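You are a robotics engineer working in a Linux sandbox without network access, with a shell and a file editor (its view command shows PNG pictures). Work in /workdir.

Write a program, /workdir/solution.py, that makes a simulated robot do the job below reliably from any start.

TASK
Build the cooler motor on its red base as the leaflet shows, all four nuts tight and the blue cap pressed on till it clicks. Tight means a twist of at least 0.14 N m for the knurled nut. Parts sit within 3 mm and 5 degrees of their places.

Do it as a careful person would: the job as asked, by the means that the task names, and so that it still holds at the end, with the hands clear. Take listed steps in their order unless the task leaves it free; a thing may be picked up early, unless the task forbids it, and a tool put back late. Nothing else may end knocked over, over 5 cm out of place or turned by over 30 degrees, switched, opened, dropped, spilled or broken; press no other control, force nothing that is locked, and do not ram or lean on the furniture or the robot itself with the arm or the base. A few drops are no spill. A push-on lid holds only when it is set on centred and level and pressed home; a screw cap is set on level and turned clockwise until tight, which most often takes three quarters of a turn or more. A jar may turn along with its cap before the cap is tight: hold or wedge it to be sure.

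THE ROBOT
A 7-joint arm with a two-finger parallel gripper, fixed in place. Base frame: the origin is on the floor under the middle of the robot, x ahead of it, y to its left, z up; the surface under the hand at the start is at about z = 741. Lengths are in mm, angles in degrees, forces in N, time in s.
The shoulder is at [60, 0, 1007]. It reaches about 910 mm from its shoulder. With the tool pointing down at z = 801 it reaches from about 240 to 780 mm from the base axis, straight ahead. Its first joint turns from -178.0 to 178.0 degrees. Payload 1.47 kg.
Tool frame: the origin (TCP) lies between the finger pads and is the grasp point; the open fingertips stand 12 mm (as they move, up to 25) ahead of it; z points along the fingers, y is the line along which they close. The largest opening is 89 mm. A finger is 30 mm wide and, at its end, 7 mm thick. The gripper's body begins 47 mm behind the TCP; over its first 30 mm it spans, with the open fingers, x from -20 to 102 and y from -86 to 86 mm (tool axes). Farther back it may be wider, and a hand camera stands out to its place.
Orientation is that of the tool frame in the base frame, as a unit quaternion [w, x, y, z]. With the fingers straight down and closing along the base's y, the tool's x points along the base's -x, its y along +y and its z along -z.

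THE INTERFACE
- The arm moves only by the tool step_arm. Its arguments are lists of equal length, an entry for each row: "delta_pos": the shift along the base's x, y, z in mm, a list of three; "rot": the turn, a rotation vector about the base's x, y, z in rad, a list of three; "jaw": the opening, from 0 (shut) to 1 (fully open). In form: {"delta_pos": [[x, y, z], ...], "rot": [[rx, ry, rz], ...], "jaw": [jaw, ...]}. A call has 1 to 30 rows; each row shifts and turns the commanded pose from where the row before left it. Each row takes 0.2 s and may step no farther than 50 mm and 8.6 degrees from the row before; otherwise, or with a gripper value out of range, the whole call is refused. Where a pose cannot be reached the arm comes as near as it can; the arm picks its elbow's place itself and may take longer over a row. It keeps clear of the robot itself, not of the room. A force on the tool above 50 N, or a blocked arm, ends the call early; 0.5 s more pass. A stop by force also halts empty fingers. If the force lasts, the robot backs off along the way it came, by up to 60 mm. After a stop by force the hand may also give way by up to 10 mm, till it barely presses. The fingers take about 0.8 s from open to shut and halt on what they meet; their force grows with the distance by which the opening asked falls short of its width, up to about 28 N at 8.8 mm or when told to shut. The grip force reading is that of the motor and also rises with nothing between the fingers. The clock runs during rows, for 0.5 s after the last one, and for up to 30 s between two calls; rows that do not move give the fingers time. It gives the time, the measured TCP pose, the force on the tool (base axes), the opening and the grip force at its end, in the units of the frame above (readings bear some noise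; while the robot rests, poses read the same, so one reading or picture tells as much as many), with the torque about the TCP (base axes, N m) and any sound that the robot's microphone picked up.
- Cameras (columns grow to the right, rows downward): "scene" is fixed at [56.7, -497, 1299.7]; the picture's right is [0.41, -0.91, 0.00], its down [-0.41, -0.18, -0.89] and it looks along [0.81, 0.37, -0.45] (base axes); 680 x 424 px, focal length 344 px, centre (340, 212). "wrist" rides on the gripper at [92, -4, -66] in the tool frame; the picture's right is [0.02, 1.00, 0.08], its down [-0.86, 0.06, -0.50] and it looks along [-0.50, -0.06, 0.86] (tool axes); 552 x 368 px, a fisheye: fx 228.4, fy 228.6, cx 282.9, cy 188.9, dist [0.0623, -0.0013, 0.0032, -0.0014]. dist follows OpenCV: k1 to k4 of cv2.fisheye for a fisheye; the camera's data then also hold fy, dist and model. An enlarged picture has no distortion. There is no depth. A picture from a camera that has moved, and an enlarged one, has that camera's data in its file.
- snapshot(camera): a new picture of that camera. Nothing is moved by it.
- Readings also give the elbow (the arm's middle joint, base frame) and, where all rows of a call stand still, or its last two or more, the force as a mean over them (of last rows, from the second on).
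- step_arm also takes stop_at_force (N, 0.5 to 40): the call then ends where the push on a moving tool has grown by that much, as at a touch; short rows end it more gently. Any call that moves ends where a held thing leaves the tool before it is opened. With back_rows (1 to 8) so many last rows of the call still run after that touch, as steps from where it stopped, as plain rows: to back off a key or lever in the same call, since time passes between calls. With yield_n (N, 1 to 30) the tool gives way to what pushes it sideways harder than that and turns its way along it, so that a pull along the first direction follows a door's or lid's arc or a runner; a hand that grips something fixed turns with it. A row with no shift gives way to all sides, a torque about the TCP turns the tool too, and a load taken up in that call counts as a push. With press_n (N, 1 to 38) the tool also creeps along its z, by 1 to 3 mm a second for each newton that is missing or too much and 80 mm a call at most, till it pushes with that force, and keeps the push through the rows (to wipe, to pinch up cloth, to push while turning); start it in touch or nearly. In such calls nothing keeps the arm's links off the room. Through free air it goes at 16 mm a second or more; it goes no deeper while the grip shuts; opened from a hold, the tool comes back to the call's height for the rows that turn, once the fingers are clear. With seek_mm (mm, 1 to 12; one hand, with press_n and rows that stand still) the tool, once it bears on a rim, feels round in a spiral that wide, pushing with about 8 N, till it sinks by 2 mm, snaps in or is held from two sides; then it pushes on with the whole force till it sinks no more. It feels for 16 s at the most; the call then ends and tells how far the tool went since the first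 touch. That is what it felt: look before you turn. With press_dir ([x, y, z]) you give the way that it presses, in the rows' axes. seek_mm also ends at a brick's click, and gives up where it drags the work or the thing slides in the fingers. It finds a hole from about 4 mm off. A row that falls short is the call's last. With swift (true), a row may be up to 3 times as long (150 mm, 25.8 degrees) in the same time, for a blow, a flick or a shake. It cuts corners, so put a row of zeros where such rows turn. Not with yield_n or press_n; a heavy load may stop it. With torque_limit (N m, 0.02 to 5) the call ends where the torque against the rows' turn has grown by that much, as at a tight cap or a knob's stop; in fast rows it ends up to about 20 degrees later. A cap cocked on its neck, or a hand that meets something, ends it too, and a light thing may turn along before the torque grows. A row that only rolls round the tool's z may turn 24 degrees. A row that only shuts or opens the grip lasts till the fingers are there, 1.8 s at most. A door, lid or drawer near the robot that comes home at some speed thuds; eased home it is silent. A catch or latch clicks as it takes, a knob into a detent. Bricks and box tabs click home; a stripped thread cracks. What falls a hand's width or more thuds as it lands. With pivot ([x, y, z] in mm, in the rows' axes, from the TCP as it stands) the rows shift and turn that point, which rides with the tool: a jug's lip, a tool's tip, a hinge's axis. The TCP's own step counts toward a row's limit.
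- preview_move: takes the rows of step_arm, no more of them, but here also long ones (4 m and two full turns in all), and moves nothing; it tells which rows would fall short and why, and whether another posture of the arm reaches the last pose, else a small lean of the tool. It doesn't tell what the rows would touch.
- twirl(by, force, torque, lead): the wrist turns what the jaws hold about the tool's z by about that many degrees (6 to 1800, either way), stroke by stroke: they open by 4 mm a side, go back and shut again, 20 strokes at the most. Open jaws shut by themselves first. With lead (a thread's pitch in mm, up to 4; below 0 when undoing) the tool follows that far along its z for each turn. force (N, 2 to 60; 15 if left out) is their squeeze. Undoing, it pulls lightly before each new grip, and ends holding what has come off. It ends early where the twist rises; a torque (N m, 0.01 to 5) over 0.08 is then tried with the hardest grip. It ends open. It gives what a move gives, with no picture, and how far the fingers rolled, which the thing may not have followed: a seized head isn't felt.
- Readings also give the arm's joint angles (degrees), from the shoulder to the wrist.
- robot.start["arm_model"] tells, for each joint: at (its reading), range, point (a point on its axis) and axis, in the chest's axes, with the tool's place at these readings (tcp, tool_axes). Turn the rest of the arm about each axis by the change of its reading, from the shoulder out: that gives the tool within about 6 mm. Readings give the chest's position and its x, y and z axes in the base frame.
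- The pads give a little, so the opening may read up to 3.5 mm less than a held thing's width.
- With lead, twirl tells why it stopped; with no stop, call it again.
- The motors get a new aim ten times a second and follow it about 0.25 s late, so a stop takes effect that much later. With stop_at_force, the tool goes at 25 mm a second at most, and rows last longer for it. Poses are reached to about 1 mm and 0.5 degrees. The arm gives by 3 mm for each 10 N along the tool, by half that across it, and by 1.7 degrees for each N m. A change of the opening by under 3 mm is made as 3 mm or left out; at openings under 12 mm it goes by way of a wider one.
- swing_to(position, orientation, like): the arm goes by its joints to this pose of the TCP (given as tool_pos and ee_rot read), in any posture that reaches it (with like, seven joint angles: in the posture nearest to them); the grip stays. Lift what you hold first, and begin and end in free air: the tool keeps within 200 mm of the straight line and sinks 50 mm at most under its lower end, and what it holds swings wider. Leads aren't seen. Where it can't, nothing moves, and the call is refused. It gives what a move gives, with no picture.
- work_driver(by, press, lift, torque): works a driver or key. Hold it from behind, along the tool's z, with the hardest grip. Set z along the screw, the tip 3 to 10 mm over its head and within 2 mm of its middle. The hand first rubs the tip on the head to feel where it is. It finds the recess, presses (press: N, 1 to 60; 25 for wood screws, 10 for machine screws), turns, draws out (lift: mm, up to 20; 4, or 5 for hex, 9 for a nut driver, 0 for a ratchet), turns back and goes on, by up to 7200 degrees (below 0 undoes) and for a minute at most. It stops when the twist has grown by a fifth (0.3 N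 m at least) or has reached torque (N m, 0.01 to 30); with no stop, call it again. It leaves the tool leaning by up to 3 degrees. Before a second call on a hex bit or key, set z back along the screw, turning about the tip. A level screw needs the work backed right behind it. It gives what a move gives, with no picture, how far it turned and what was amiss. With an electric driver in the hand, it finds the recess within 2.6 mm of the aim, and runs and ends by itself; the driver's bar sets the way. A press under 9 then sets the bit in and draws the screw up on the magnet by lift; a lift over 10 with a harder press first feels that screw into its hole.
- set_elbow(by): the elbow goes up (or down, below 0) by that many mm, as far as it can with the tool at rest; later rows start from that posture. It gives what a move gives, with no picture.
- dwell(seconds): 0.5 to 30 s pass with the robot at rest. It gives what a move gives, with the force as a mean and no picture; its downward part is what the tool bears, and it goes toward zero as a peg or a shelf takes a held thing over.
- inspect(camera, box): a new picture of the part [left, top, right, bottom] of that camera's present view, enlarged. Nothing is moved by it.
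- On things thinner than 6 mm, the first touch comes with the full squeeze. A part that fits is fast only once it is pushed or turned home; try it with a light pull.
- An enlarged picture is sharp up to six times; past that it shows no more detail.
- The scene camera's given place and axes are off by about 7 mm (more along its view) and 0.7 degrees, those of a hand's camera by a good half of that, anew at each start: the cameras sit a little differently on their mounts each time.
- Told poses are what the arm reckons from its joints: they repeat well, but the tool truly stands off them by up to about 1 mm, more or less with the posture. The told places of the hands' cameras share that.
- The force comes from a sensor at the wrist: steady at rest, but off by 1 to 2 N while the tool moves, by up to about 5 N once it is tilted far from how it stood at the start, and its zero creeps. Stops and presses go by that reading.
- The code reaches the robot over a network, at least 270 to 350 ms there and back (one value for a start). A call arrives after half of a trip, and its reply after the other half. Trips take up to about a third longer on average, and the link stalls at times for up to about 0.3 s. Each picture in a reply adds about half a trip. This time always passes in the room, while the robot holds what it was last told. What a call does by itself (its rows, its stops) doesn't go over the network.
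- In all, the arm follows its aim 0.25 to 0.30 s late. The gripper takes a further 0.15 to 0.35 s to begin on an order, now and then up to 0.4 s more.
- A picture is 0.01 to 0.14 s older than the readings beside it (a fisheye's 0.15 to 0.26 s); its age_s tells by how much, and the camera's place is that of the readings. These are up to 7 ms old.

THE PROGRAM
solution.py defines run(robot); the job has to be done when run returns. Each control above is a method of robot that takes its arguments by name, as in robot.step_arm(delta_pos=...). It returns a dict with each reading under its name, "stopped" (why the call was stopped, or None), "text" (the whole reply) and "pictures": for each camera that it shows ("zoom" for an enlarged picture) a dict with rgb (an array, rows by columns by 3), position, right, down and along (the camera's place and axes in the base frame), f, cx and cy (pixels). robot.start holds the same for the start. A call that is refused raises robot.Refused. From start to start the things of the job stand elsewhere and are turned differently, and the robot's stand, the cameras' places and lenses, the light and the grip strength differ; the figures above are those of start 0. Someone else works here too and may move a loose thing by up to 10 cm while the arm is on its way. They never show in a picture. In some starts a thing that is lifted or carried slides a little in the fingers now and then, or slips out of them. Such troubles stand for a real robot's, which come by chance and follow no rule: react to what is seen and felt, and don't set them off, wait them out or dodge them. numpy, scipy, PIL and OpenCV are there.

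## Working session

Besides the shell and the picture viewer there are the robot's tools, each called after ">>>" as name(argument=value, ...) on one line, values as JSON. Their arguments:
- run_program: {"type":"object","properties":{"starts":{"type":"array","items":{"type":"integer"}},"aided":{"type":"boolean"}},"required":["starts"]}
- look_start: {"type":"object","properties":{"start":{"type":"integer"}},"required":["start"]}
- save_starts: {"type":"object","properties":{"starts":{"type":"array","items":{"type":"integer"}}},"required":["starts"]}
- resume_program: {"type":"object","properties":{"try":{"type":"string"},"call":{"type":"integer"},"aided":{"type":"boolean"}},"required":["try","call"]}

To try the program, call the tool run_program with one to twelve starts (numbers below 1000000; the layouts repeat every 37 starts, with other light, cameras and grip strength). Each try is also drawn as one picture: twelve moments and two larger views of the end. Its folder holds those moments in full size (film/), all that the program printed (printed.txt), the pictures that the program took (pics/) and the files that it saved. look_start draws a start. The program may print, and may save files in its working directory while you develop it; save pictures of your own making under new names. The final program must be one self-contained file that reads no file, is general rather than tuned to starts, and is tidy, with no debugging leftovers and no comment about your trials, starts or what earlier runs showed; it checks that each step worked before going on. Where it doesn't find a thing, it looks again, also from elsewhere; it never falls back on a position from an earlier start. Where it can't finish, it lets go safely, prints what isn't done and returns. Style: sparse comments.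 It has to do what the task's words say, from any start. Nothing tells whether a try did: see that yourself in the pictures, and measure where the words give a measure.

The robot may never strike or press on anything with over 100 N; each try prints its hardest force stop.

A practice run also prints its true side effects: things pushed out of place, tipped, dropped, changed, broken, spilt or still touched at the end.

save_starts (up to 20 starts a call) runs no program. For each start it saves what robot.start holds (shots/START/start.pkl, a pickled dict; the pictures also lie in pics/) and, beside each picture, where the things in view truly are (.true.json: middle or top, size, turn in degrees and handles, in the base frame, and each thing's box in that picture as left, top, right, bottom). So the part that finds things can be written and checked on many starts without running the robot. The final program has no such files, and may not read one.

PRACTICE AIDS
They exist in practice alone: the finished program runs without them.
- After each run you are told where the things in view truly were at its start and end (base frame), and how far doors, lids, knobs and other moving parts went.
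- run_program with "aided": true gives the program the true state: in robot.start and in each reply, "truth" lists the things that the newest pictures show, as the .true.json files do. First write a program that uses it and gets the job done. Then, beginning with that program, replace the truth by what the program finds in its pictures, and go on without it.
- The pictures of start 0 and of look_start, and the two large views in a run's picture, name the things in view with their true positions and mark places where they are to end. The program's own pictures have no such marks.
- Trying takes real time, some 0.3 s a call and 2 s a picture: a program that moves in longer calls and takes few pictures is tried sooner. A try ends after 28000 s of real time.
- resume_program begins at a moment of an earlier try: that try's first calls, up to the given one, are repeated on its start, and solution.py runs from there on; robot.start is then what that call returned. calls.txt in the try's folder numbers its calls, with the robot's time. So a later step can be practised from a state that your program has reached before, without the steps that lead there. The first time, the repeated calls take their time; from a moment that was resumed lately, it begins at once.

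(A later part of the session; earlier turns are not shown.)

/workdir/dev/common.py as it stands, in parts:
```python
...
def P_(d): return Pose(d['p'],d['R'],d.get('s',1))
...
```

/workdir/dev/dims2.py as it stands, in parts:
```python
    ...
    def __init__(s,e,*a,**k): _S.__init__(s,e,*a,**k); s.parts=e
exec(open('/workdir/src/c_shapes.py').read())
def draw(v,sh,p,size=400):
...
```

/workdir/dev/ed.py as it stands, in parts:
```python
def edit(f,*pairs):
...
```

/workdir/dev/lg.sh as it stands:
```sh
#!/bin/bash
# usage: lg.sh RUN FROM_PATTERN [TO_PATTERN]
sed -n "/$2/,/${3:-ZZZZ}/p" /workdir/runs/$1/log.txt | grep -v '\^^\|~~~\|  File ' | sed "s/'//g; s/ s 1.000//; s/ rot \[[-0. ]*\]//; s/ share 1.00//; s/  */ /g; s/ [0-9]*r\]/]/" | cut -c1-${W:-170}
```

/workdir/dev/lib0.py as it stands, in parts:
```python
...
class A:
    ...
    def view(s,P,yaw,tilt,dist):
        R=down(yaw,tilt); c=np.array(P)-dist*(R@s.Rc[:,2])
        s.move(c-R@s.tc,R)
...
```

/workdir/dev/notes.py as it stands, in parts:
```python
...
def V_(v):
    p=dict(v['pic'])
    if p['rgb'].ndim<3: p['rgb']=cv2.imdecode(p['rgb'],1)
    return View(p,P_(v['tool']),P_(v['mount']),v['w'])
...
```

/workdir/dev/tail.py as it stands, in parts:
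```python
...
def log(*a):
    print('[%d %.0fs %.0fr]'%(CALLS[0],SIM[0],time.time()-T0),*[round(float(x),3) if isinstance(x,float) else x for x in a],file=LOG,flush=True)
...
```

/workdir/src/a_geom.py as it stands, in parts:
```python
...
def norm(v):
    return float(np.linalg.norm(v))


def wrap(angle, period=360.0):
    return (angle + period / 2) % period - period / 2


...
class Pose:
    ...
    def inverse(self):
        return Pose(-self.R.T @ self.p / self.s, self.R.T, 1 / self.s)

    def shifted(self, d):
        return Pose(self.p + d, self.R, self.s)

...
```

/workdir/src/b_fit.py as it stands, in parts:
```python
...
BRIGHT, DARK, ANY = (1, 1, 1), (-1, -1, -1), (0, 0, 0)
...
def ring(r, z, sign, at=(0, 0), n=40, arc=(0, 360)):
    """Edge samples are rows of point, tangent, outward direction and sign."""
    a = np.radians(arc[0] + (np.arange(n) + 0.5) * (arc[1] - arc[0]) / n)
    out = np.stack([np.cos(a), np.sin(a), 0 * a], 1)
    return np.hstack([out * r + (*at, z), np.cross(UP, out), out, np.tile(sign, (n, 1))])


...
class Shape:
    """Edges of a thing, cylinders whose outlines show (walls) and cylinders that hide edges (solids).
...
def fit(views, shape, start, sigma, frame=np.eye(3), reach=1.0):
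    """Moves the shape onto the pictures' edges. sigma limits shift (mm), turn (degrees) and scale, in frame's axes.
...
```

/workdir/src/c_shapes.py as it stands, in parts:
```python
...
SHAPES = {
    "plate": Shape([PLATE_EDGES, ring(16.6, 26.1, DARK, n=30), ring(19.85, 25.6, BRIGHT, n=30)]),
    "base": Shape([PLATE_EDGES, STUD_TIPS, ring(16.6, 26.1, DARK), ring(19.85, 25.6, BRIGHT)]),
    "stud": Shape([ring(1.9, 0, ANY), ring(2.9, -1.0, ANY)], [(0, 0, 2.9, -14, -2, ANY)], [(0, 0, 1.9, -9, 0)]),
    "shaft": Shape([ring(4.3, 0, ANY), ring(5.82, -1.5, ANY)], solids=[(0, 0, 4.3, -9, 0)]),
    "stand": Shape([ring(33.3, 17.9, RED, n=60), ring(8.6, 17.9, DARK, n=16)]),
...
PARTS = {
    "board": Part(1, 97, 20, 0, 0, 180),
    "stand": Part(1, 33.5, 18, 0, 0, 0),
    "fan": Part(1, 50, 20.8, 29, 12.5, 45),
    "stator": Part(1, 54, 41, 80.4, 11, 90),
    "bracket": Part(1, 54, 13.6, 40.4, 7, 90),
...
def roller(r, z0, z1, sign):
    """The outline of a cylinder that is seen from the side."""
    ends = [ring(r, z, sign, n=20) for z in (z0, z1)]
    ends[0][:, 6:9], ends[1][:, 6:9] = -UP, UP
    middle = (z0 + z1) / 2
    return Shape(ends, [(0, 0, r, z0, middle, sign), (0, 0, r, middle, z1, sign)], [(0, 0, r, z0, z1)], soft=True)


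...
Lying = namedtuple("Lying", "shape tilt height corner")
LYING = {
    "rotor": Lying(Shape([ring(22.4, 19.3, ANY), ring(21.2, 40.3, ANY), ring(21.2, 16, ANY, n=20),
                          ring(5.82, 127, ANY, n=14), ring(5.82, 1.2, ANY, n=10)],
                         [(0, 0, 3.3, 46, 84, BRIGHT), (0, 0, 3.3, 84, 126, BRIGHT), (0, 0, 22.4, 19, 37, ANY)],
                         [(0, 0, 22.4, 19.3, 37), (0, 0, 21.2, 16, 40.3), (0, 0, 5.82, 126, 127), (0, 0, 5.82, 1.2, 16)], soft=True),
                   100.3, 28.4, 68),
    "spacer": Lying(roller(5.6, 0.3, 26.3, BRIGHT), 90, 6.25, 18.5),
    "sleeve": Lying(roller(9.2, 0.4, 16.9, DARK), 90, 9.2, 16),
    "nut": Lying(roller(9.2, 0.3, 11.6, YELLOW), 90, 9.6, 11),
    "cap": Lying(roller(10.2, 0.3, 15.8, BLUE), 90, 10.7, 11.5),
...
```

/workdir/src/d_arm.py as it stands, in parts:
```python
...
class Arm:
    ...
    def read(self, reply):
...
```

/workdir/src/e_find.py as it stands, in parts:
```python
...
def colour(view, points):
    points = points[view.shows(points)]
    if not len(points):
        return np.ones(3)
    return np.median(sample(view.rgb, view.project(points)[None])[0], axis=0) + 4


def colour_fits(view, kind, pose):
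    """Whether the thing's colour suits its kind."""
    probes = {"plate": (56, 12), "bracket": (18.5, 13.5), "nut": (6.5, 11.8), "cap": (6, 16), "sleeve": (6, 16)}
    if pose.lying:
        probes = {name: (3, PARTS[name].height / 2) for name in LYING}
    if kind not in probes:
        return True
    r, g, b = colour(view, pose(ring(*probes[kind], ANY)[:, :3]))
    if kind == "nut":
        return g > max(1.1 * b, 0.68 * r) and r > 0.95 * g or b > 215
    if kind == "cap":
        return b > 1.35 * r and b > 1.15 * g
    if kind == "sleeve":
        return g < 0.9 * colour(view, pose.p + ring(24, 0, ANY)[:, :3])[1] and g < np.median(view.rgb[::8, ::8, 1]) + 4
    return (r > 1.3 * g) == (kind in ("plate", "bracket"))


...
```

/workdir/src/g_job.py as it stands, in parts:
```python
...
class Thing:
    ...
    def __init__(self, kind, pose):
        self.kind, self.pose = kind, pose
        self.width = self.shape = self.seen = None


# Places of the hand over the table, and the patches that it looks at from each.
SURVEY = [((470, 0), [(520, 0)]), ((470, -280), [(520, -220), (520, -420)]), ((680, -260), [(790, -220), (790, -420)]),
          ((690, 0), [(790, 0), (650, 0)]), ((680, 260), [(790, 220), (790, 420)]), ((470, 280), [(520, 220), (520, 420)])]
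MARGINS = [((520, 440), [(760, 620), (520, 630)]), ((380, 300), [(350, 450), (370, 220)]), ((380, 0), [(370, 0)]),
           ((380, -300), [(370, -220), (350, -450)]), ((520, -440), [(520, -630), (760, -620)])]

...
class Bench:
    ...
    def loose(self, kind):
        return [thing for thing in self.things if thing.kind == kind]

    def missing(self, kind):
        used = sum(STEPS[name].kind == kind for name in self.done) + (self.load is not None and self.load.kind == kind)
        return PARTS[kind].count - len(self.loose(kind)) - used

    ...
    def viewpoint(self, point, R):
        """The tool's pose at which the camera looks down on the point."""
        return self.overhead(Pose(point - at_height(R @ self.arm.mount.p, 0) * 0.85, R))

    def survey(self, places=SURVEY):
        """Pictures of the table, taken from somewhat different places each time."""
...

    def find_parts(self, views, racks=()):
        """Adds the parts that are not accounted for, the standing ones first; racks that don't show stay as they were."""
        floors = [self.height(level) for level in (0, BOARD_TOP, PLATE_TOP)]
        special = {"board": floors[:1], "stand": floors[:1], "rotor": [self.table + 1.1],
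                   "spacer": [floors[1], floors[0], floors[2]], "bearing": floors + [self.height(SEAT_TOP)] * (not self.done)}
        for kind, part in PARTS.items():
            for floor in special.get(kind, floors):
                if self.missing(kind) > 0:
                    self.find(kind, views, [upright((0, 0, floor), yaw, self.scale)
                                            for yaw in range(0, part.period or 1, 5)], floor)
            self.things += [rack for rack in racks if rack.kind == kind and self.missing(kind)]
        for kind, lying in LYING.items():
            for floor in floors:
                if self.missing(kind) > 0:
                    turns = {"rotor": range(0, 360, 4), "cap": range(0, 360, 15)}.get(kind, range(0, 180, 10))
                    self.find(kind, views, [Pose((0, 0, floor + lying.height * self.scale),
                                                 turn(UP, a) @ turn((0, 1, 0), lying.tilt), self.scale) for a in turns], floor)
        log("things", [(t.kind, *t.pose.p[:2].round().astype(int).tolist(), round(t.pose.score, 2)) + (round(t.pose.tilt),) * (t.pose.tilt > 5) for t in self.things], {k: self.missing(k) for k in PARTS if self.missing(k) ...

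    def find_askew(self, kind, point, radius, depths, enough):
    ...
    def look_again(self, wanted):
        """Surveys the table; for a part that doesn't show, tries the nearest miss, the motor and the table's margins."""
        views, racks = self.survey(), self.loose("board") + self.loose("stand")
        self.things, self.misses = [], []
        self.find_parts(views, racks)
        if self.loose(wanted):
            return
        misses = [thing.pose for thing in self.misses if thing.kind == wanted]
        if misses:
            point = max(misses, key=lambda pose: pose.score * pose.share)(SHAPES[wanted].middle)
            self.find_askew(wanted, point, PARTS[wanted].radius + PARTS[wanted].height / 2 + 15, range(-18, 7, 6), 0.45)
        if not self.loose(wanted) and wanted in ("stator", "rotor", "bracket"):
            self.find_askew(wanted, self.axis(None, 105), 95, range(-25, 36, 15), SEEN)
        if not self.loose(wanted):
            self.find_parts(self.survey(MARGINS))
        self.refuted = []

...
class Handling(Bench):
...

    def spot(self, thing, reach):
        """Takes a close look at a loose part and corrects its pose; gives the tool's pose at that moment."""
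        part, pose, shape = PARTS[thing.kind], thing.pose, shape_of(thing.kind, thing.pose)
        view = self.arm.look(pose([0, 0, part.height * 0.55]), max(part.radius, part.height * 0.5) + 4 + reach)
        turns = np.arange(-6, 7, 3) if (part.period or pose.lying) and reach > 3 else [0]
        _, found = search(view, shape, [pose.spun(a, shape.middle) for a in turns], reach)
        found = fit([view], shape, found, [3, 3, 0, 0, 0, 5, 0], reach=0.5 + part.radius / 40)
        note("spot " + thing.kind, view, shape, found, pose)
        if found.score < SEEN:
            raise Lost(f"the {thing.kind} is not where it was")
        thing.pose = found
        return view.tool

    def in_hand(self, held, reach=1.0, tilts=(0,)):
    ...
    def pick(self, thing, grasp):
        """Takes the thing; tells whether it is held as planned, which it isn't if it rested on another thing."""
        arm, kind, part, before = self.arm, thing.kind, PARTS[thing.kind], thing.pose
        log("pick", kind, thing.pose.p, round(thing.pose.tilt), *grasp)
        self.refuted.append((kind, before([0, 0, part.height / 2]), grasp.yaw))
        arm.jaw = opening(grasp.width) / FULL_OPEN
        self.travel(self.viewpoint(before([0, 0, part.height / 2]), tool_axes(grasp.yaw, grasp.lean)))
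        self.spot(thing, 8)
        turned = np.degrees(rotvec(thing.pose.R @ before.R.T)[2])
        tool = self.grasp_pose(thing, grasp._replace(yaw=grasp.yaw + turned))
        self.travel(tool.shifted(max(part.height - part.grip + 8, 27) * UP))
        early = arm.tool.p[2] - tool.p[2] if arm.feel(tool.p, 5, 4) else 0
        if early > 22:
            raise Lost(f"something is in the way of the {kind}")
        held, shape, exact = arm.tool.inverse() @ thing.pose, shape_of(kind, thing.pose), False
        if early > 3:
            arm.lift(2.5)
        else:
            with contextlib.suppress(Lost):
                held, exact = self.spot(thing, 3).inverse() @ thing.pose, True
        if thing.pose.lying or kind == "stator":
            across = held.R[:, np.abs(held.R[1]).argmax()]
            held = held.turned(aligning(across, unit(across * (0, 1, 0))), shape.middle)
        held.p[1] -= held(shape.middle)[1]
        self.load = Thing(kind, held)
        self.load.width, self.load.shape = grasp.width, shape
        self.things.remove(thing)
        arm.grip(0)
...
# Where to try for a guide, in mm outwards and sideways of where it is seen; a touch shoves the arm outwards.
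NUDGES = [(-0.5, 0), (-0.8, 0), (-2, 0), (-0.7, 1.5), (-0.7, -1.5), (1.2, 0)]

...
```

```bash
cd /workdir && python3 - <<'E'
import glob,re,collections
import numpy as np
C=collections.defaultdict(list)
for f in sorted(glob.glob('runs/02[368]*/log.txt')+glob.glob('runs/035*/log.txt')):
    for s in open(f).read().split('===== ')[1:]:
        name=re.match(r'(.*?) (\d|None) ',s)[1]
        for p in s.split('] pick ')[1:]:
            if ' fit' not in p.split('\n')[0] or '] down ' not in p: continue
            sp=re.findall(r'spot \w+ score \S+ .*?d\(tool\) \[ *(\S+)',p)
            p=p.split('TROUBLE')[0]
            d=re.findall(r'\] down (\S+)',p); first=d[0]
            tries=len(re.findall(r'hand \w+ score[^\n]*\n[^\n]*\] down',p))
            C[name].append((float(sp[1]),p.count('PUSHED'),tries,f[5:-8].replace('_start',':')))
for k,v in C.items():
    print(k,len(v),'mean d %.2f'%np.mean([a[0] for a in v]),'pushed',[(a[3],a[0],a[1],a[2]) for a in v if a[1]][:14])
E
```

```text
lower bearing 33 mean d -0.28 pushed [('023:10', -0.94, 1, 1), ('026:12', -0.57, 1, 1), ('026:13', -0.33, 1, 1), ('026:16', -0.36, 1, 1), ('026:17', -0.43, 1, 1), ('026:3', 0.18, 1, 1), ('026:4', 0.65, 1, 1), ('026:4', 0.11, 1, 1), ('028:39', -1.05, 1, 1), ('028:44', -0.87, 1, 1), ('028:55', -0.22, 1, 1), ('035:50', -0.45, 1, 1), ('035:56', 0.13, 1, 1)]
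lower spacer 143 mean d -0.58 pushed [('023:1', -0.78, 1, 1), ('023:10', -1.19, 1, 1), ('023:6', -1.46, 3, 1), ('023:6', -1.14, 1, 1), ('023:6', -0.98, 1, 1), ('023:9', 0.36, 1, 1), ('026:11', -0.25, 1, 1), ('026:12', -1.26, 1, 1), ('026:17', -1.22, 2, 1), ('026:2', -0.96, 1, 1), ('026:2', -0.68, 1, 1), ('026:3', 0.39, 2, 1), ('026:4', -0.36, 1, 1), ('028:23', -1.37, 1, 1)]
stator 30 mean d -0.30 pushed [('023:10', -0.41, 1, 1), ('023:9', 1.11, 1, 1), ('026:2', -1.28, 1, 1), ('026:4', -0.44, 1, 1), ('035:53', 1.03, 1, 1), ('035:56', 0.87, 1, 1)]
rotor 32 mean d -0.12 pushed [('023:6', -1.26, 1, 0), ('023:9', 1.17, 4, 5), ('026:13', 1.18, 4, 5), ('035:46', 2.15, 6, 5)]
upper spacer 121 mean d -0.57 pushed [('023:10', -0.84, 1, 1), ('026:11', -0.89, 1, 1), ('026:12', -1.22, 1, 1), ('026:12', -0.66, 1, 1), ('026:12', -1.1, 1, 1), ('026:13', -1.09, 1, 1), ('026:13', -0.73, 2, 1), ('026:13', -0.89, 1, 1), ('026:16', -0.69, 1, 1), ('026:17', -1.31, 1, 1), ('026:17', -0.7, 1, 1), ('026:17', -0.77, 1, 1), ('026:2', -0.38, 2, 1), ('028:23', -1.31, 1, 1)]
bracket 24 mean d -0.27 pushed [('026:13', -0.22, 1, 1), ('026:17', -0.87, 1, 1)]
upper bearing 26 mean d -0.32 pushed [('023:1', -0.25, 1, 1), ('023:10', -0.86, 1, 1), ('023:6', -0.62, 1, 1), ('023:9', 0.54, 1, 1), ('026:0', 0.35, 1, 1), ('026:11', -0.24, 1, 1), ('026:12', -0.69, 1, 1), ('026:13', -0.28, 1, 1), ('026:16', -0.3, 1, 1), ('026:17', -1.05, 1, 1), ('026:2', -0.93, 1, 1), ('026:3', 0.42, 1, 1), ('028:23', -1.3, 1, 1), ('028:26', -0.69, 1, 1)]
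nut 104 mean d 0.06 pushed [('023:6', -1.05, 1, 1), ('023:6', -0.59, 1, 1), ('026:12', -0.57, 1, 1)]
sleeve 21 mean d -0.42 pushed [('023:10', -0.12, 1, 1), ('023:6', -1.4, 1, 1), ('028:26', -0.67, 1, 1), ('035:51', -0.84, 1, 1)]
fan 20 mean d -0.15 pushed []
cap 22 mean d -0.23 pushed [('026:2', -0.63, 1, 1), ('028:23', -3.81, 6, 6), ('028:23', -1.19, 1, 1)]
```

```bash
cd /workdir && cat > dev/pb.py <<'E'
import glob,re,collections,sys
import numpy as np
C=collections.defaultdict(list)
for f in sorted(sum((glob.glob('/workdir/runs/%s*/log.txt'%a) for a in sys.argv[1:]),[])):
    for s in open(f).read().split('===== ')[1:]:
        name=re.match(r'(.*?) (\d|None) ',s)[1]
        for p in s.split('] pick ')[1:]:
            if ' fit' not in p.split('\n')[0] or '] down ' not in p: continue
            sp=re.findall(r'spot \w+ score \S+ .*?d\(tool\) \[ *(\S+)',p)
            p=p.split('TROUBLE')[0]
            tries=len(re.findall(r'hand \w+ score[^\n]*\n[^\n]*\] down',p))
            C[name if 'bearing' in name else name.split()[-1]].append((float(sp[1]),p.count('PUSHED')>0,tries>1))
for k,v in C.items():
    v=np.array(v); e=[-9,-1.2,-.9,-.6,-.3,0,.3,.6,9]
    print(k.ljust(14),' '.join('%.1f:%d/%d'%(b,v[m,1].sum(),m.sum()) for a,b in zip(e,e[1:]) for m in [(v[:,0]>a)&(v[:,0]<=b)] if m.any()),'| pushed %d retried %d of %d'%(*v[:,1:].sum(0),len(v)))
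E
python3 dev/pb.py 023 026 027 028 035
```

```text
lower bearing  -1.2:0/1 -0.9:2/4 -0.6:1/3 -0.3:5/10 0.0:1/8 0.3:3/7 9.0:1/2 | pushed 13 retried 0 of 35
spacer         -1.2:16/29 -0.9:15/46 -0.6:17/71 -0.3:3/54 0.0:3/44 0.3:1/23 0.6:2/15 9.0:0/4 | pushed 57 retried 0 of 286
stator         -1.2:1/4 -0.9:0/2 -0.6:0/3 -0.3:2/7 0.0:0/5 0.3:0/6 0.6:0/3 9.0:3/3 | pushed 6 retried 0 of 33
rotor          -1.2:1/3 -0.6:0/7 -0.3:0/11 0.0:0/5 0.6:0/2 9.0:3/7 | pushed 4 retried 3 of 35
bracket        -0.9:0/1 -0.6:2/5 -0.3:0/7 0.0:1/7 0.3:0/4 9.0:0/2 | pushed 3 retried 0 of 26
upper bearing  -1.2:2/2 -0.9:2/2 -0.6:7/7 -0.3:5/5 0.0:4/4 0.3:2/2 0.6:6/6 | pushed 28 retried 1 of 28
nut            -0.9:1/5 -0.6:0/3 -0.3:2/23 0.0:0/27 0.3:0/22 0.6:0/10 9.0:0/21 | pushed 3 retried 0 of 111
sleeve         -1.2:1/2 -0.9:0/2 -0.6:2/2 -0.3:0/7 0.0:1/4 0.3:0/4 0.6:0/1 9.0:0/1 | pushed 4 retried 0 of 23
fan            -0.9:0/1 -0.6:0/1 -0.3:0/6 0.0:0/5 0.3:0/7 0.6:0/1 9.0:0/1 | pushed 0 retried 0 of 22
cap            -1.2:1/1 -0.9:1/1 -0.6:1/3 -0.3:0/5 0.0:0/4 0.3:0/6 0.6:0/1 9.0:0/3 | pushed 3 retried 1 of 24
```

```bash
cd /workdir && grep "^\[80[5-9] \|^\[81[0-6] " runs/035_start46/log.txt | sed 's/  */ /g' | cut -c1-170 | head -24; grep "^ *81[2-4] " runs/035_start46/calls.txt | cut -c1-220; for s in 46 47 51 54 56 80; do echo == $s; grep -B4 "did not close" runs/035_start$s/log.txt | grep "spot\|grip" | sed 's/  */ /g; s/ s 1.000.*//; s/share 1.00//' | cut -c1-110 | tail -3; done
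```

```text
[805 1657s 2317r] push [ 0.5 0.2 17.5] [630.7 69. 903.7] [ -4.52 0.04 -14.4 ]
[806 1659s 2326r] push [-0.5 -0.8 17.8] [630.8 69.6 897.5] [ -4.2 -0.32 -14.2 ]
[807 1660s 2337r] push [-0.3 0. 17.9] [631. 69.3 891.1] [ -4.35 -0.46 -13.8 ]
[808 1661s 2348r] push [-0.4 0. 17.9] [631. 69.2 885.7] [ -4.37 -0.38 -14.4 ]
[809 1662s 2358r] push [-0.3 0.1 17.7] [631. 69.4 879.6] [ -4.42 -0.53 -14.3 ]
[810 1664s 2366r] push [-0.1 0.3 17.5] [631.1 69.3 873.7] [ -4.54 -0.48 -14.4 ]
[811 1665s 2377r] push [-2.5 -0.7 20.6] [631.2 69.5 868.6] [ -4.66 -0.6 -15.3 ]
[812 1666s 2391r] push [-4.7 -0.8 28.4] [631.3 69.6 868.4] [ -5.57 -1.05 -21.1 ]
[813 1668s 2417r] * {'stopped': 'stopped in row 2: the force on the tool passed its limit at 61 N (the '}
812 1666.4 s step_arm
813 1668.2 s step_arm
814 1669.3 s step_arm
== 46
[58 113s 180r] #2 spot bearing score 0.81  d(tool) [-0.23 0.08 0. ]
[62 122s 186r] #3 spot bearing score 0.10  d(tool) [-0.68 -2.32 0.01]
[63 124s 187r] grip INEXACT 0 0.0 22.8 [ 0.1 -0.2 -0.2] [11.44 0.01 28.12]
== 47
[991 1946s 2268r] #219 spot nut score 0.82  d(tool) [-0.35 -0.23 0. ]
[995 1953s 2273r] #220 spot nut score 0.07  d(tool) [ 2.09 2.01 -0. ]
[996 1956s 2274r] grip INEXACT 0 0.0 22.2 [-0.8 -0.5 -0.9] [ 0.01 0.05 29.55]
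== 51
[427 777s 947r] #113 spot bearing score 0.80  d(tool) [0.1 0.92 0.02]
[431 785s 952r] #114 spot bearing score 0.07  d(tool) [-0.08 -2.14 -0.02]
[432 787s 953r] grip INEXACT 0 0.0 23.1 [0.4 0.1 0.2] [-13.75 -0.02 27.23]
== 54
[526 1050s 1327r] #128 spot bearing score 0.88  d(tool) [-0.29 -0.23 -0. ]
[530 1057s 1332r] #129 spot bearing score 0.03  d(tool) [-2.14 3.18 0.01]
[531 1060s 1333r] grip INEXACT 0 0.0 22.5 [1.2 0.2 1.4] [ 3.45 -0.05 29.55]
== 56
[793 1609s 2491r] #173 spot nut score 0.76  d(tool) [0.65 0.9 0.57]
[797 1617s 2496r] #174 spot nut score 0.06  d(tool) [-1.98 -1.56 -1.71]
[798 1619s 2497r] grip INEXACT 0 0.0 22.5 [-0.5 1.9 0.6] [-14.56 -0. 27.63]
== 80
[1216 2691s 3779r] #250 spot nut score 0.92  d(tool) [-0.1 0.17 0. ]
[1220 2699s 3783r] #251 spot nut score 0.12  d(tool) [-1.32 -3.67 0. ]
[1221 2701s 3784r] grip INEXACT 0 0.0 22.9 [ 0.5 -0.7 0.1] [-0.06 -0.01 30.24]
```

```bash
cd /workdir && grep -l "passed its limit" runs/0[23]*/log.txt; for f in $(grep -l "passed its limit" runs/02[3-9]*/log.txt runs/03*/log.txt); do echo $f; grep -B5 -A4 "passed its limit" $f | sed 's/  */ /g; s/ [0-9]*r\]/]/; s/ s 1.000.*//' | cut -c1-130; done; echo; W=120 dev/lg.sh 035_start47 '===== upper bearing' '===== nut' | grep 'push\|seat\|down' | tail -14; W=120 dev/lg.sh 035_start51 '===== upper bearing' '===== nut' | grep 'push\|seat\|down' | tail -9
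```

```text
runs/022_start25/log.txt
runs/023_start10/log.txt
runs/028_start23/log.txt
runs/035_start46/log.txt
runs/023_start10/log.txt
[91 175s] push [-0.4 -0.1 10. ] [653.4 -86.3 788.1] [-4.07 0.6 -7.6 ]
[92 176s] push [ 0.3 0.4 15.6] [653. -86.2 787.7] [ -6.25 0.82 -13.2 ]
[93 177s] push [-1.4 0.5 23.7] [652.8 -86.1 787.6] [ -8.45 1.2 -19.1 ]
[94 179s] push [-1.3 -0.5 30.7] [652.5 -86.1 787.4] [-11.19 1.73 -24.9 ]
[95 180s] push [-1.2 -0.1 37.9] [652.4 -86.1 787.5] [-14.05 1.96 -31. ]
[96 181s] * {'stopped': 'stopped in row 2: the force on the tool passed its limit at 72 N (the '}
[101 187s] #10 fitted bearing score 0.51 share 1.00 d(tool) [-0.19 -0.55 -0.68]
[101 187s] seat 23.553 0.222 0.664 
[102 189s] ===== lower spacer 3 201 MB
[102 189s] pick spacer [629.04 90.08 740.18] 0 8.995 0 0.0 11.88 fit
runs/028_start23/log.txt
[848 1741s] push [-0.4 -0.7 15.8] [662.3 14.2 910. ] [ -5.26 3.85 -20.3 ]
[849 1743s] push [ 1.4 1.1 16.8] [661.9 14. 908.7] [ -6.42 3.8 -25. ]
[850 1745s] push [-0.9 1.3 24.6] [662.2 16. 905. ] [ -7.35 2.27 -27.3 ]
[851 1747s] push [-0.6 1.1 30.4] [662.9 16.4 904. ] [ -8.78 1.72 -32.3 ]
[852 1748s] push [-2.6 1.4 37.5] [662.9 16.2 904. ] [-10.23 2.03 -38.3 ]
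[853 1749s] * {'stopped': 'stopped in row 2: the force on the tool passed its limit at 50 N (the '}
[855 1752s] * {'stopped': 'stopped in row 2: the held thing left the tool; the commanded pose is '}
[855 1752s] SLIP False [663. 14. 907.5] [663.1 13.1 910.3]
[859 1758s] #178 fitted bearing score 0.14 share 1.00 d(tool) [0.11 1.52 0.96]
[859 1758s] seat 137.227 47.747 None 
runs/035_start46/log.txt
[808 1661s] push [-0.4 0. 17.9] [631. 69.2 885.7] [ -4.37 -0.38 -14.4 ]
[809 1662s] push [-0.3 0.1 17.7] [631. 69.4 879.6] [ -4.42 -0.53 -14.3 ]
[810 1664s] push [-0.1 0.3 17.5] [631.1 69.3 873.7] [ -4.54 -0.48 -14.4 ]
[811 1665s] push [-2.5 -0.7 20.6] [631.2 69.5 868.6] [ -4.66 -0.6 -15.3 ]
[812 1666s] push [-4.7 -0.8 28.4] [631.3 69.6 868.4] [ -5.57 -1.05 -21.1 ]
[813 1668s] * {'stopped': 'stopped in row 2: the force on the tool passed its limit at 61 N (the '}
[818 1674s] #169 fitted bearing score 0.40 share 1.00 d(tool) [ 0.15 -0.49 -1.22]
[818 1674s] seat 142.965 0.048 1.217 
[819 1676s] ===== nut 3 202 MB
[821 1680s] #170 base score 0.73 share 0.97 d(tool) [0.11 0.08 0. ]

[899 1788s] push [0.4 0.1 6.9] [654.9 -86.2 904.9] [-1.62 0.47 -6.8 ]
[900 1790s] push [-0.8 0.3 11.9] [656.4 -86.1 904.7] [ -2.51 0.62 -10.6 ]
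[901 1791s] push [-0.5 -0.5 15.5] [656.7 -86.2 901.9] [ -4.4 1.05 -13.8 ]
[902 1792s] push [ 0.2 0.3 17.6] [656.1 -86.1 898. ] [ -4.82 0.96 -15.9 ]
[903 1794s] push [-0.1 0.1 17.2] [656.1 -86.4 891.7] [ -5.09 1.45 -15.6 ]
[904 1795s] push [ 0.7 -0.5 17.6] [655.9 -85.8 885.8] [ -4.97 1.13 -15.7 ]
[905 1796s] push [-0.2 -0.1 17.4] [656.1 -85.9 880.1] [ -4.88 0.96 -16. ]
[906 1798s] push [-0.3 0.4 17.3] [656.5 -86.1 874. ] [ -5.4 1.07 -15.9 ]
[907 1799s] push [ 0.7 -0.2 17.6] [655.9 -86.2 868.4] [ -5.2 1.35 -16.3 ]
[908 1800s] push [ 1. 0. 17.3] [656.2 -85.9 861.5] [ -5.21 1.12 -15.4 ]
[909 1802s] push [-0.4 0.1 17.3] [656.3 -86.1 855.4] [ -5.13 1.26 -15.3 ]
[910 1803s] push [-1.4 -0.1 21.1] [656.4 -85.9 853. ] [ -5.53 1.16 -18.9 ]
[911 1804s] push [-3.7 0. 29.1] [656.6 -85.9 852.8] [ -7.02 1.2 -24.7 ]
[916 1811s] seat 145.102 -0.085 -0.463 
[486 879s] push [ 0. 0.2 16.5] [650.5 -14. 886.4] [ -4.03 0.95 -13.1 ]
[487 881s] push [-0.5 0. 17.3] [650.5 -13.7 880.4] [ -3.88 0.84 -13.1 ]
[488 882s] push [-0.3 -0.5 16.6] [650.5 -13.6 874.9] [ -3.87 0.69 -13.6 ]
[489 883s] push [-0.7 0.2 16.9] [650.7 -13.9 869.4] [ -4.01 0.72 -14.1 ]
[490 884s] push [-0.4 0.5 17. ] [650.6 -13.8 862. ] [ -4.09 0.76 -12.7 ]
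[491 886s] push [-0.1 -0.2 16.7] [650.4 -13.6 856.4] [ -3.92 0.72 -13.1 ]
[492 887s] push [-1.8 0.6 20.4] [650.7 -13.8 852.9] [ -4.03 0.74 -15.6 ]
[493 888s] push [-5.8 0.1 29.5] [651.1 -13.6 852.8] [ -5.37 0.74 -21.5 ]
[498 894s] seat 142.669 -0.33 -0.842 
```

```bash
cd /workdir && export OMP_NUM_THREADS=1 && cp -r src dev/src_035 && cat dev/ed.py && cat > /tmp/e.py <<'E'
exec(open('/workdir/dev/ed.py').read())
edit('c_shapes.py',
'''    "sleeve": Lying(roller(9.2, 0.4, 16.9, DARK), 90, 9.2, 16),
''','''    "sleeve": Lying(Shape([roller(9.2, 0.4, 16.9, ANY).edges],
                          [(0, 0, 9.2, 0.4, 8.6, ANY), (0, 0, 9.2, 8.6, 16.9, ANY), (0, 0, 13, 3, 14, DARK),
                           (0, 0, 5.3, 6, 8.6, BRIGHT), (0, 0, 5.3, 8.6, 11, BRIGHT)],
                          [(0, 0, 9.2, 0.4, 3), (0, 0, 9.2, 14.3, 16.9)], soft=True), 90, 9.2, 16),
''')
edit('e_find.py',
('    probes = {"plate"','    return (r > 1.3 * g)'),
'''    probes = {"plate": (56, 12), "bracket": (18.5, 13.5), "nut": (6.5, 11.8), "cap": (6, 16), "sleeve": (6, 16)}
    if pose.lying:
        probes = {name: (9 if name == "sleeve" else 3, PARTS[name].height / 2) for name in LYING}
    if kind not in probes:
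        return True
    r, g, b = colour(view, pose(ring(*probes[kind], ANY)[:, :3]))
    dim, usual = np.percentile(view.rgb[::8, ::8, 1], (25, 50)) + 4
    if kind == "nut":
        return g > max(1.1 * b, 0.68 * r, 1.15 * dim) and r > 0.95 * g or b > 215
    if kind == "cap":
        return b > 1.35 * r and b > 1.15 * g
    if kind == "sleeve":
        return g < min(0.9 * colour(view, pose.p + ring(24, 0, ANY)[:, :3])[1], usual) and max(r, b) < 1.45 * g
''')
edit('g_job.py',
'''SURVEY = [((470, 0), [(520, 0)]), ((470, -280), [(520, -220), (520, -420)]), ((680, -260), [(790, -220), (790, -420)]),
          ((690, 0), [(790, 0), (650, 0)]), ((680, 260), [(790, 220), (790, 420)]), ((470, 280), [(520, 220), (520, 420)])]
''','''SURVEY = [((470, 0), [(520, 0)]), ((470, -280), [(520, -220), (520, -420)]),
          ((680, -260), [(790, -220), (790, -420), (660, -290)]), ((690, 0), [(790, 0), (650, 0)]),
          ((680, 260), [(790, 220), (790, 420), (660, 290)]), ((470, 280), [(520, 220), (520, 420)])]
''',
'''    def find_parts(self, views, racks=()):
        """Adds the parts that are not accounted for, the standing ones first; racks that don't show stay as they were."""
''','''    def recall(self, kind, earlier):
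        """Keeps things of this kind that don't show now where they were seen earlier."""
        for thing in earlier:
            if thing.kind == kind and self.missing(kind) > 0:
                if all(norm(thing.middle - other.middle) > 8 for other in self.loose(kind)):
                    self.things.append(thing)

    def find_parts(self, views, earlier=()):
        """Adds the things that are not accounted for, the standing ones first."""
''',
'''            self.things += [rack for rack in racks if rack.kind == kind and self.missing(kind)]
''','''            if kind not in LYING:
                self.recall(kind, earlier)
''',
'''self.scale) for a in turns], floor)
''','''self.scale) for a in turns], floor)
            self.recall(kind, earlier)
''',
'''        views, racks = self.survey(), self.loose("board") + self.loose("stand")
''','''        views, earlier = self.survey(), [thing for thing in self.things if thing.kind != wanted]
''',
'''self.find_parts(views, racks)''','''self.find_parts(views, earlier)''',
'''        self.width = self.shape = self.seen = None
''','''        self.width = self.shape = self.seen = None

    @property
    def middle(self):
        return self.pose([0, 0, PARTS[self.kind].height / 2])
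''',
'''    def spot(self, thing, reach):
        """Takes a close look at a loose part and corrects its pose; gives the tool's pose at that moment."""
''','''    def spot(self, thing, reach, above=None):
        """Takes a close look at a loose part and corrects its pose; with a view from above, its height as well."""
''',
'''        thing.pose = found
        return view.tool
''','''        if above is not None and not pose.lying:
            found = fit([above, view], shape, found.shifted((pose.p - found.p) * 0.7), [3, 3, 2, 0, 0, 2, 0], reach=1.5)
            log("   joint", (found.p - pose.p) @ view.tool.R, found.score)
        thing.pose = found
        return view
''',
'''        self.refuted.append((kind, before([0, 0, part.height / 2]), grasp.yaw))
''','''        self.refuted.append((kind, thing.middle, grasp.yaw))
''',
'''self.viewpoint(before([0, 0, part.height / 2]), tool''','''self.viewpoint(thing.middle, tool''',
'''        self.spot(thing, 8)
''','''        above = self.spot(thing, 8)
''',
'''self.spot(thing, 3).inverse()''','''self.spot(thing, 3, above).tool.inverse()''',
'''NUDGES = [(-0.5, 0), (-0.8, 0), (-2, 0), (-0.7, 1.5), (-0.7, -1.5), (1.2, 0)]''','''NUDGES = [(-0.5, 0), (-0.6, 0), (0.9, 0), (-2, 0), (-0.6, 1.5), (-0.6, -1.5)]''')
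E
python3 /tmp/e.py && sed -n '/^def colour_fits/,/^def find_leaflet/p' src/e_find.py; cat > /tmp/b.py <<'E'
exec(open('/workdir/dev/notes.py').read())
from collections import defaultdict
R=defaultdict(list)
for run,kind,(a,b,c) in pickle.load(open('/tmp/pairs.pkl','rb')):
    f1,f2=P_(a[3]),P_(b[3]); sh=SHAPES[kind]
    if norm(f1.p-f2.p)<1.1 or b[3]['score']<.3: continue
    v1,v2=V_(a[1]),V_(b[1])
    j=fit([v1,v2],sh,f2.shifted((f1.p-f2.p)*.7),[3,3,2,0,0,2,0],reach=1.5)
    D=lambda q:((q.p-f1.p)@v2.tool.R)*(1,1,-1)
    R[kind].append([*D(j),j.score])
    if abs(D(j)[0])>.4 or abs(D(j)[2])>1.5 or j.score<.45 or norm(f1.p-f2.p)>2.5: print(run,kind,'cur',D(f2),round(b[3]['score'],2),'joint',D(j),round(j.score,2),round(wrap(j.yaw-f2.yaw),2))
for k,v in R.items(): print(k,len(v),np.mean(v,0),np.std(v,0))
E
python3 /tmp/b.py; W=140 dev/lg.sh 035_start49 '^\[9[3-9][0-9] ' | grep -v 'things\|base score\|stud score\|stroke\|regrip\|twist' | head -24
```

```text
def edit(f,*pairs):
    p='/workdir/'+(f if '/' in f else 'src/'+f); s=open(p).read()
    for a,b in zip(pairs[::2],pairs[1::2]):
        if isinstance(a,tuple):
            i=s.index(a[0]); j=s.index(a[1],i) if a[1] else len(s); s=s[:i]+b+s[j:]
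        else:
            assert s.count(a)==1,(s.count(a),a); s=s.replace(a,b)
    open(p,'w').write(s)
def colour_fits(view, kind, pose):
    """Whether the thing's colour suits its kind."""
    probes = {"plate": (56, 12), "bracket": (18.5, 13.5), "nut": (6.5, 11.8), "cap": (6, 16), "sleeve": (6, 16)}
    if pose.lying:
        probes = {name: (9 if name == "sleeve" else 3, PARTS[name].height / 2) for name in LYING}
    if kind not in probes:
        return True
    r, g, b = colour(view, pose(ring(*probes[kind], ANY)[:, :3]))
    dim, usual = np.percentile(view.rgb[::8, ::8, 1], (25, 50)) + 4
    if kind == "nut":
        return g > max(1.1 * b, 0.68 * r, 1.15 * dim) and r > 0.95 * g or b > 215
    if kind == "cap":
        return b > 1.35 * r and b > 1.15 * g
    if kind == "sleeve":
        return g < min(0.9 * colour(view, pose.p + ring(24, 0, ANY)[:, :3])[1], usual) and max(r, b) < 1.45 * g
    return (r > 1.3 * g) == (kind in ("plate", "bracket"))


def find_leaflet(views, z):
021_start25 rotor cur [-2.33  0.11  0.  ] 0.5 joint [0.07 0.03 1.61] 0.78 -0.0
021_start5 rotor cur [-2.9  -0.26 -0.01] 0.48 joint [ 0.15 -0.07  1.77] 0.72 0.0
023_start1 sleeve cur [-1.42 -0.05  0.  ] 0.51 joint [-0.53 -0.07  0.74] 0.49 0.0
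023_start6 sleeve cur [-1.4  -0.57  0.  ] 0.5 joint [ 0.53 -0.5   1.46] 0.49 -0.0
023_start9 cap cur [ 1.43  0.34 -0.  ] 0.61 joint [ 0.14  0.37 -1.5 ] 0.47 0.0
028_start23 cap cur [-3.81  0.06  0.  ] 0.32 joint [-0.06 -0.18  0.04] 0.29 0.0
028_start23 cap cur [-3.45  0.12 -0.01] 0.31 joint [-0.21 -0.26 -0.48] 0.25 -0.0
028_start26 bearing cur [-0.79  0.89 -0.  ] 0.83 joint [-0.83  0.89 -0.04] 0.47 0.0
028_start39 bearing cur [-1.05  0.44  0.  ] 0.8 joint [-0.05  0.35  0.86] 0.42 0.0
028_start44 nut cur [ 1.31 -0.7  -0.  ] 0.77 joint [ 0.43 -0.67 -0.7 ] 0.5 0.0
035_start45 spacer cur [-1.94  0.29  0.  ] 0.59 joint [0.11 0.2  1.5 ] 0.6 -0.0
035_start52 nut cur [-3.01  0.18 -0.01] 0.38 joint [0.32 0.24 2.66] 0.56 -0.01
035_start53 stator cur [0.98 0.76 0.  ] 0.45 joint [-0.43  0.31 -0.88] 0.61 -0.11
035_start54 cap cur [-2.69  0.11  0.01] 0.32 joint [0.06 0.37 0.25] 0.24 -0.0
035_start80 rotor cur [-1.65  0.29  0.  ] 0.66 joint [-1.32  0.41  0.27] 0.72 -0.0
bearing 7 [-0.17  0.16  0.84  0.56] [0.27 0.33 0.37 0.08]
spacer 23 [0.05 0.05 1.1  0.62] [0.09 0.29 0.2  0.07]
stator 13 [-0.07  0.04  0.42  0.59] [0.11 0.16 0.63 0.05]
rotor 16 [-0.07  0.06  0.21  0.66] [0.34 0.14 1.18 0.08]
bracket 3 [-0.02  0.01  0.33  0.64] [0.03 0.07 0.91 0.05]
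sleeve 4 [ 0.05 -0.15  1.09  0.49] [0.42 0.5  0.29 0.  ]
nut 15 [ 0.07  0.12 -0.56  0.66] [0.16 0.33 1.05 0.11]
cap 5 [-0.01  0.06 -0.11  0.38] [0.12 0.27 0.88 0.16]
fan 1 [0.03 0.05 0.91 0.67] [0. 0. 0. 0.]
[934 1754s] pick nut [655.83 230.02 738.92] 0 21.109 0 0.0 18.631 fit 0
[937 1773s] #196 spot nut score 0.90 d(tool) [0.31 0.3 0. ]
[941 1780s] #197 spot nut score 0.94 d(tool) [ 0.72 0.04 -0. ]
[942 1782s] grip 0 18.1 28.2 [-0.1 -0.3 -0.1] [ 0.83 -0.04 29.45]
[943 1782s] #198 hand nut score 0.94 d(tool) [-0.08 -0.16 0.27] rot [ 0. -0.13 0. ]
[943 1782s] carry [ 59 59 59 76 76 76 85 98 98 98 135 159 181]
[944 1788s] * {stopped: stopped in row 21: the held thing left the tool; the commanded pose is}
[944 1788s] SLIP True [577.1 -1.3 836.8] [659.93 14.66 920.32]
[944 1788s] TROUBLE the part slipped out of the fingers
[968 1820s] UNSEEN sleeve [818. 240.] level 8 tilt 0 from base [233. 72.]
[968 1820s] pick nut [570.9 49.88 738.92] 0 -144.424 0 0.0 18.631 fit 0
[971 1842s] #201 spot nut score 0.90 d(tool) [-0.16 0.01 -0. ]
[975 1849s] #202 spot nut score 0.90 d(tool) [ 0.72 -0.28 0. ] rot [ 0. -0. -0.01]
[976 1851s] grip 0 17.2 27.9 [-0.1 -0.4 -0.5] [ 0.52 0.01 29.55]
[977 1851s] #203 hand nut score 0.87 share 0.89 d(tool) [-0.09 -0.19 0.18] rot [-0.05 0.02 -0. ]
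[977 1851s] carry [ 61 61 62 71 73 85 85 85 76 76 76 76 98 98 98 98 113 142 181 181]
[977 1851s] INJECT nut
[979 1858s] SLIP True [573.9 25.1 823.2] [660.11 14.73 920.24]
[979 1858s] TROUBLE the part slipped out of the fingers
[1003 1894s] UNSEEN sleeve [818. 240.] level 8 tilt 0 from base [234. 72.]
[1003 1894s] pick nut [572.35 31.19 738.92] 0 -116.516 0 0.0 18.631 fit 0
[1006 1913s] #206 spot nut score 0.89 d(tool) [0.24 0.06 0. ]
[1010 1921s] #207 spot nut score 0.87 d(tool) [ 0.32 -0.55 -0. ] rot [-0. 0. -0.01]
[1011 1923s] grip 0 18.5 27.7 [-0.4 -0.5 -0.7] [ 0.23 -0.04 29.41]
```

```bash
cd /workdir && export OMP_NUM_THREADS=1 && cat > dev/sc.py <<'E'
import glob,re,collections,sys
import numpy as np
C=collections.defaultdict(list)
for f in sorted(sum((glob.glob('/workdir/runs/%s*/log.txt'%a) for a in sys.argv[1:]),[])):
    run=f.split('/')[-2].replace('_start',':')
    for s in open(f).read().split('===== ')[1:]:
        name=re.match(r'(.*?) (\d|None) ',s)[1]
        P=s.split('] pick '); p=P[-1]
        if len(P)<2 or 'TROUBLE' in p or ' fit' not in p.split('\n')[0]: continue
        n=collections.Counter()
        head=P[0] if 'TROUBLE' not in P[0] else ''
        for i,tag,sc in re.findall(r'#(\d+) ([a-z ]+) score (\S+)',head+p):
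            n[tag]+=1
            if n[tag]>(2 if tag[:4] in('spot','hand') else 1): continue
            key=tag+str(n[tag])+(' '+name if tag[:4] in('fitt','base','rech','shaf','stud') else '')
            C[key].append((float(sc),run+'#'+i))
for k,v in sorted(C.items()):
    v.sort()
    if v[0][0]<.42: print(k.ljust(28),len(v),'med',v[len(v)//2][0],v[:4])
E
python3 dev/sc.py 023 026 027 028 035
```

```text
fitted bearing1 lower bearing 34 med 0.57 [(0.38, '026:4#26'), (0.44, '026:12#6'), (0.47, '028:39#7'), (0.48, '028:26#7')]
fitted bearing1 upper bearing 28 med 0.64 [(0.14, '028:23#178'), (0.3, '023:10#102'), (0.4, '035:46#169'), (0.42, '023:1#104')]
fitted cap1 cap              23 med 0.54 [(0.4, '027:21#212'), (0.44, '023:1#169'), (0.44, '023:6#196'), (0.45, '026:11#186')]
fitted fan1 fan              22 med 0.67 [(0.36, '023:6#189'), (0.43, '026:16#146'), (0.44, '035:47#308'), (0.53, '026:11#179')]
fitted nut1 nut              111 med 0.62 [(0.09, '026:0#111'), (0.1, '023:6#157'), (0.22, '035:47#258'), (0.45, '035:52#215')]
fitted sleeve1 sleeve        23 med 0.38 [(0.32, '026:11#165'), (0.33, '035:51#191'), (0.34, '026:3#141'), (0.35, '026:2#131')]
fitted stator1 stator        33 med 0.47 [(0.32, '035:53#74'), (0.33, '035:56#56'), (0.34, '023:10#44'), (0.35, '026:4#62')]
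hand rotor2                  34 med 0.66 [(0.29, '035:46#98'), (0.47, '023:6#63'), (0.56, '026:17#45'), (0.59, '026:3#45')]
hand stator2                 33 med 0.6 [(0.08, '026:12#39'), (0.12, '023:6#48'), (0.52, '028:55#53'), (0.54, '027:22#56')]
recheck1 fan                 10 med 0.42 [(0.35, '027:21#202'), (0.4, '028:40#279'), (0.41, '027:22#196'), (0.41, '028:42#229')]
recheck1 stator              20 med 0.45 [(0.35, '035:48#54'), (0.39, '028:24#70'), (0.39, '028:55#52'), (0.4, '035:49#46')]
spot sleeve1                 23 med 0.5 [(0.31, '023:1#145'), (0.32, '035:47#291'), (0.43, '028:23#238'), (0.46, '026:11#159')]
stud1 lower spacer           151 med 0.79 [(0.0, '023:1#11'), (0.0, '023:10#15'), (0.0, '023:6#20'), (0.0, '023:9#15')]
stud1 nut                    111 med 0.8 [(0.0, '023:10#108'), (0.0, '023:10#115'), (0.0, '023:9#112'), (0.0, '026:11#107')]
stud1 upper spacer           131 med 0.78 [(0.0, '023:10#57'), (0.0, '023:10#64'), (0.0, '026:11#51'), (0.0, '026:11#58')]
```

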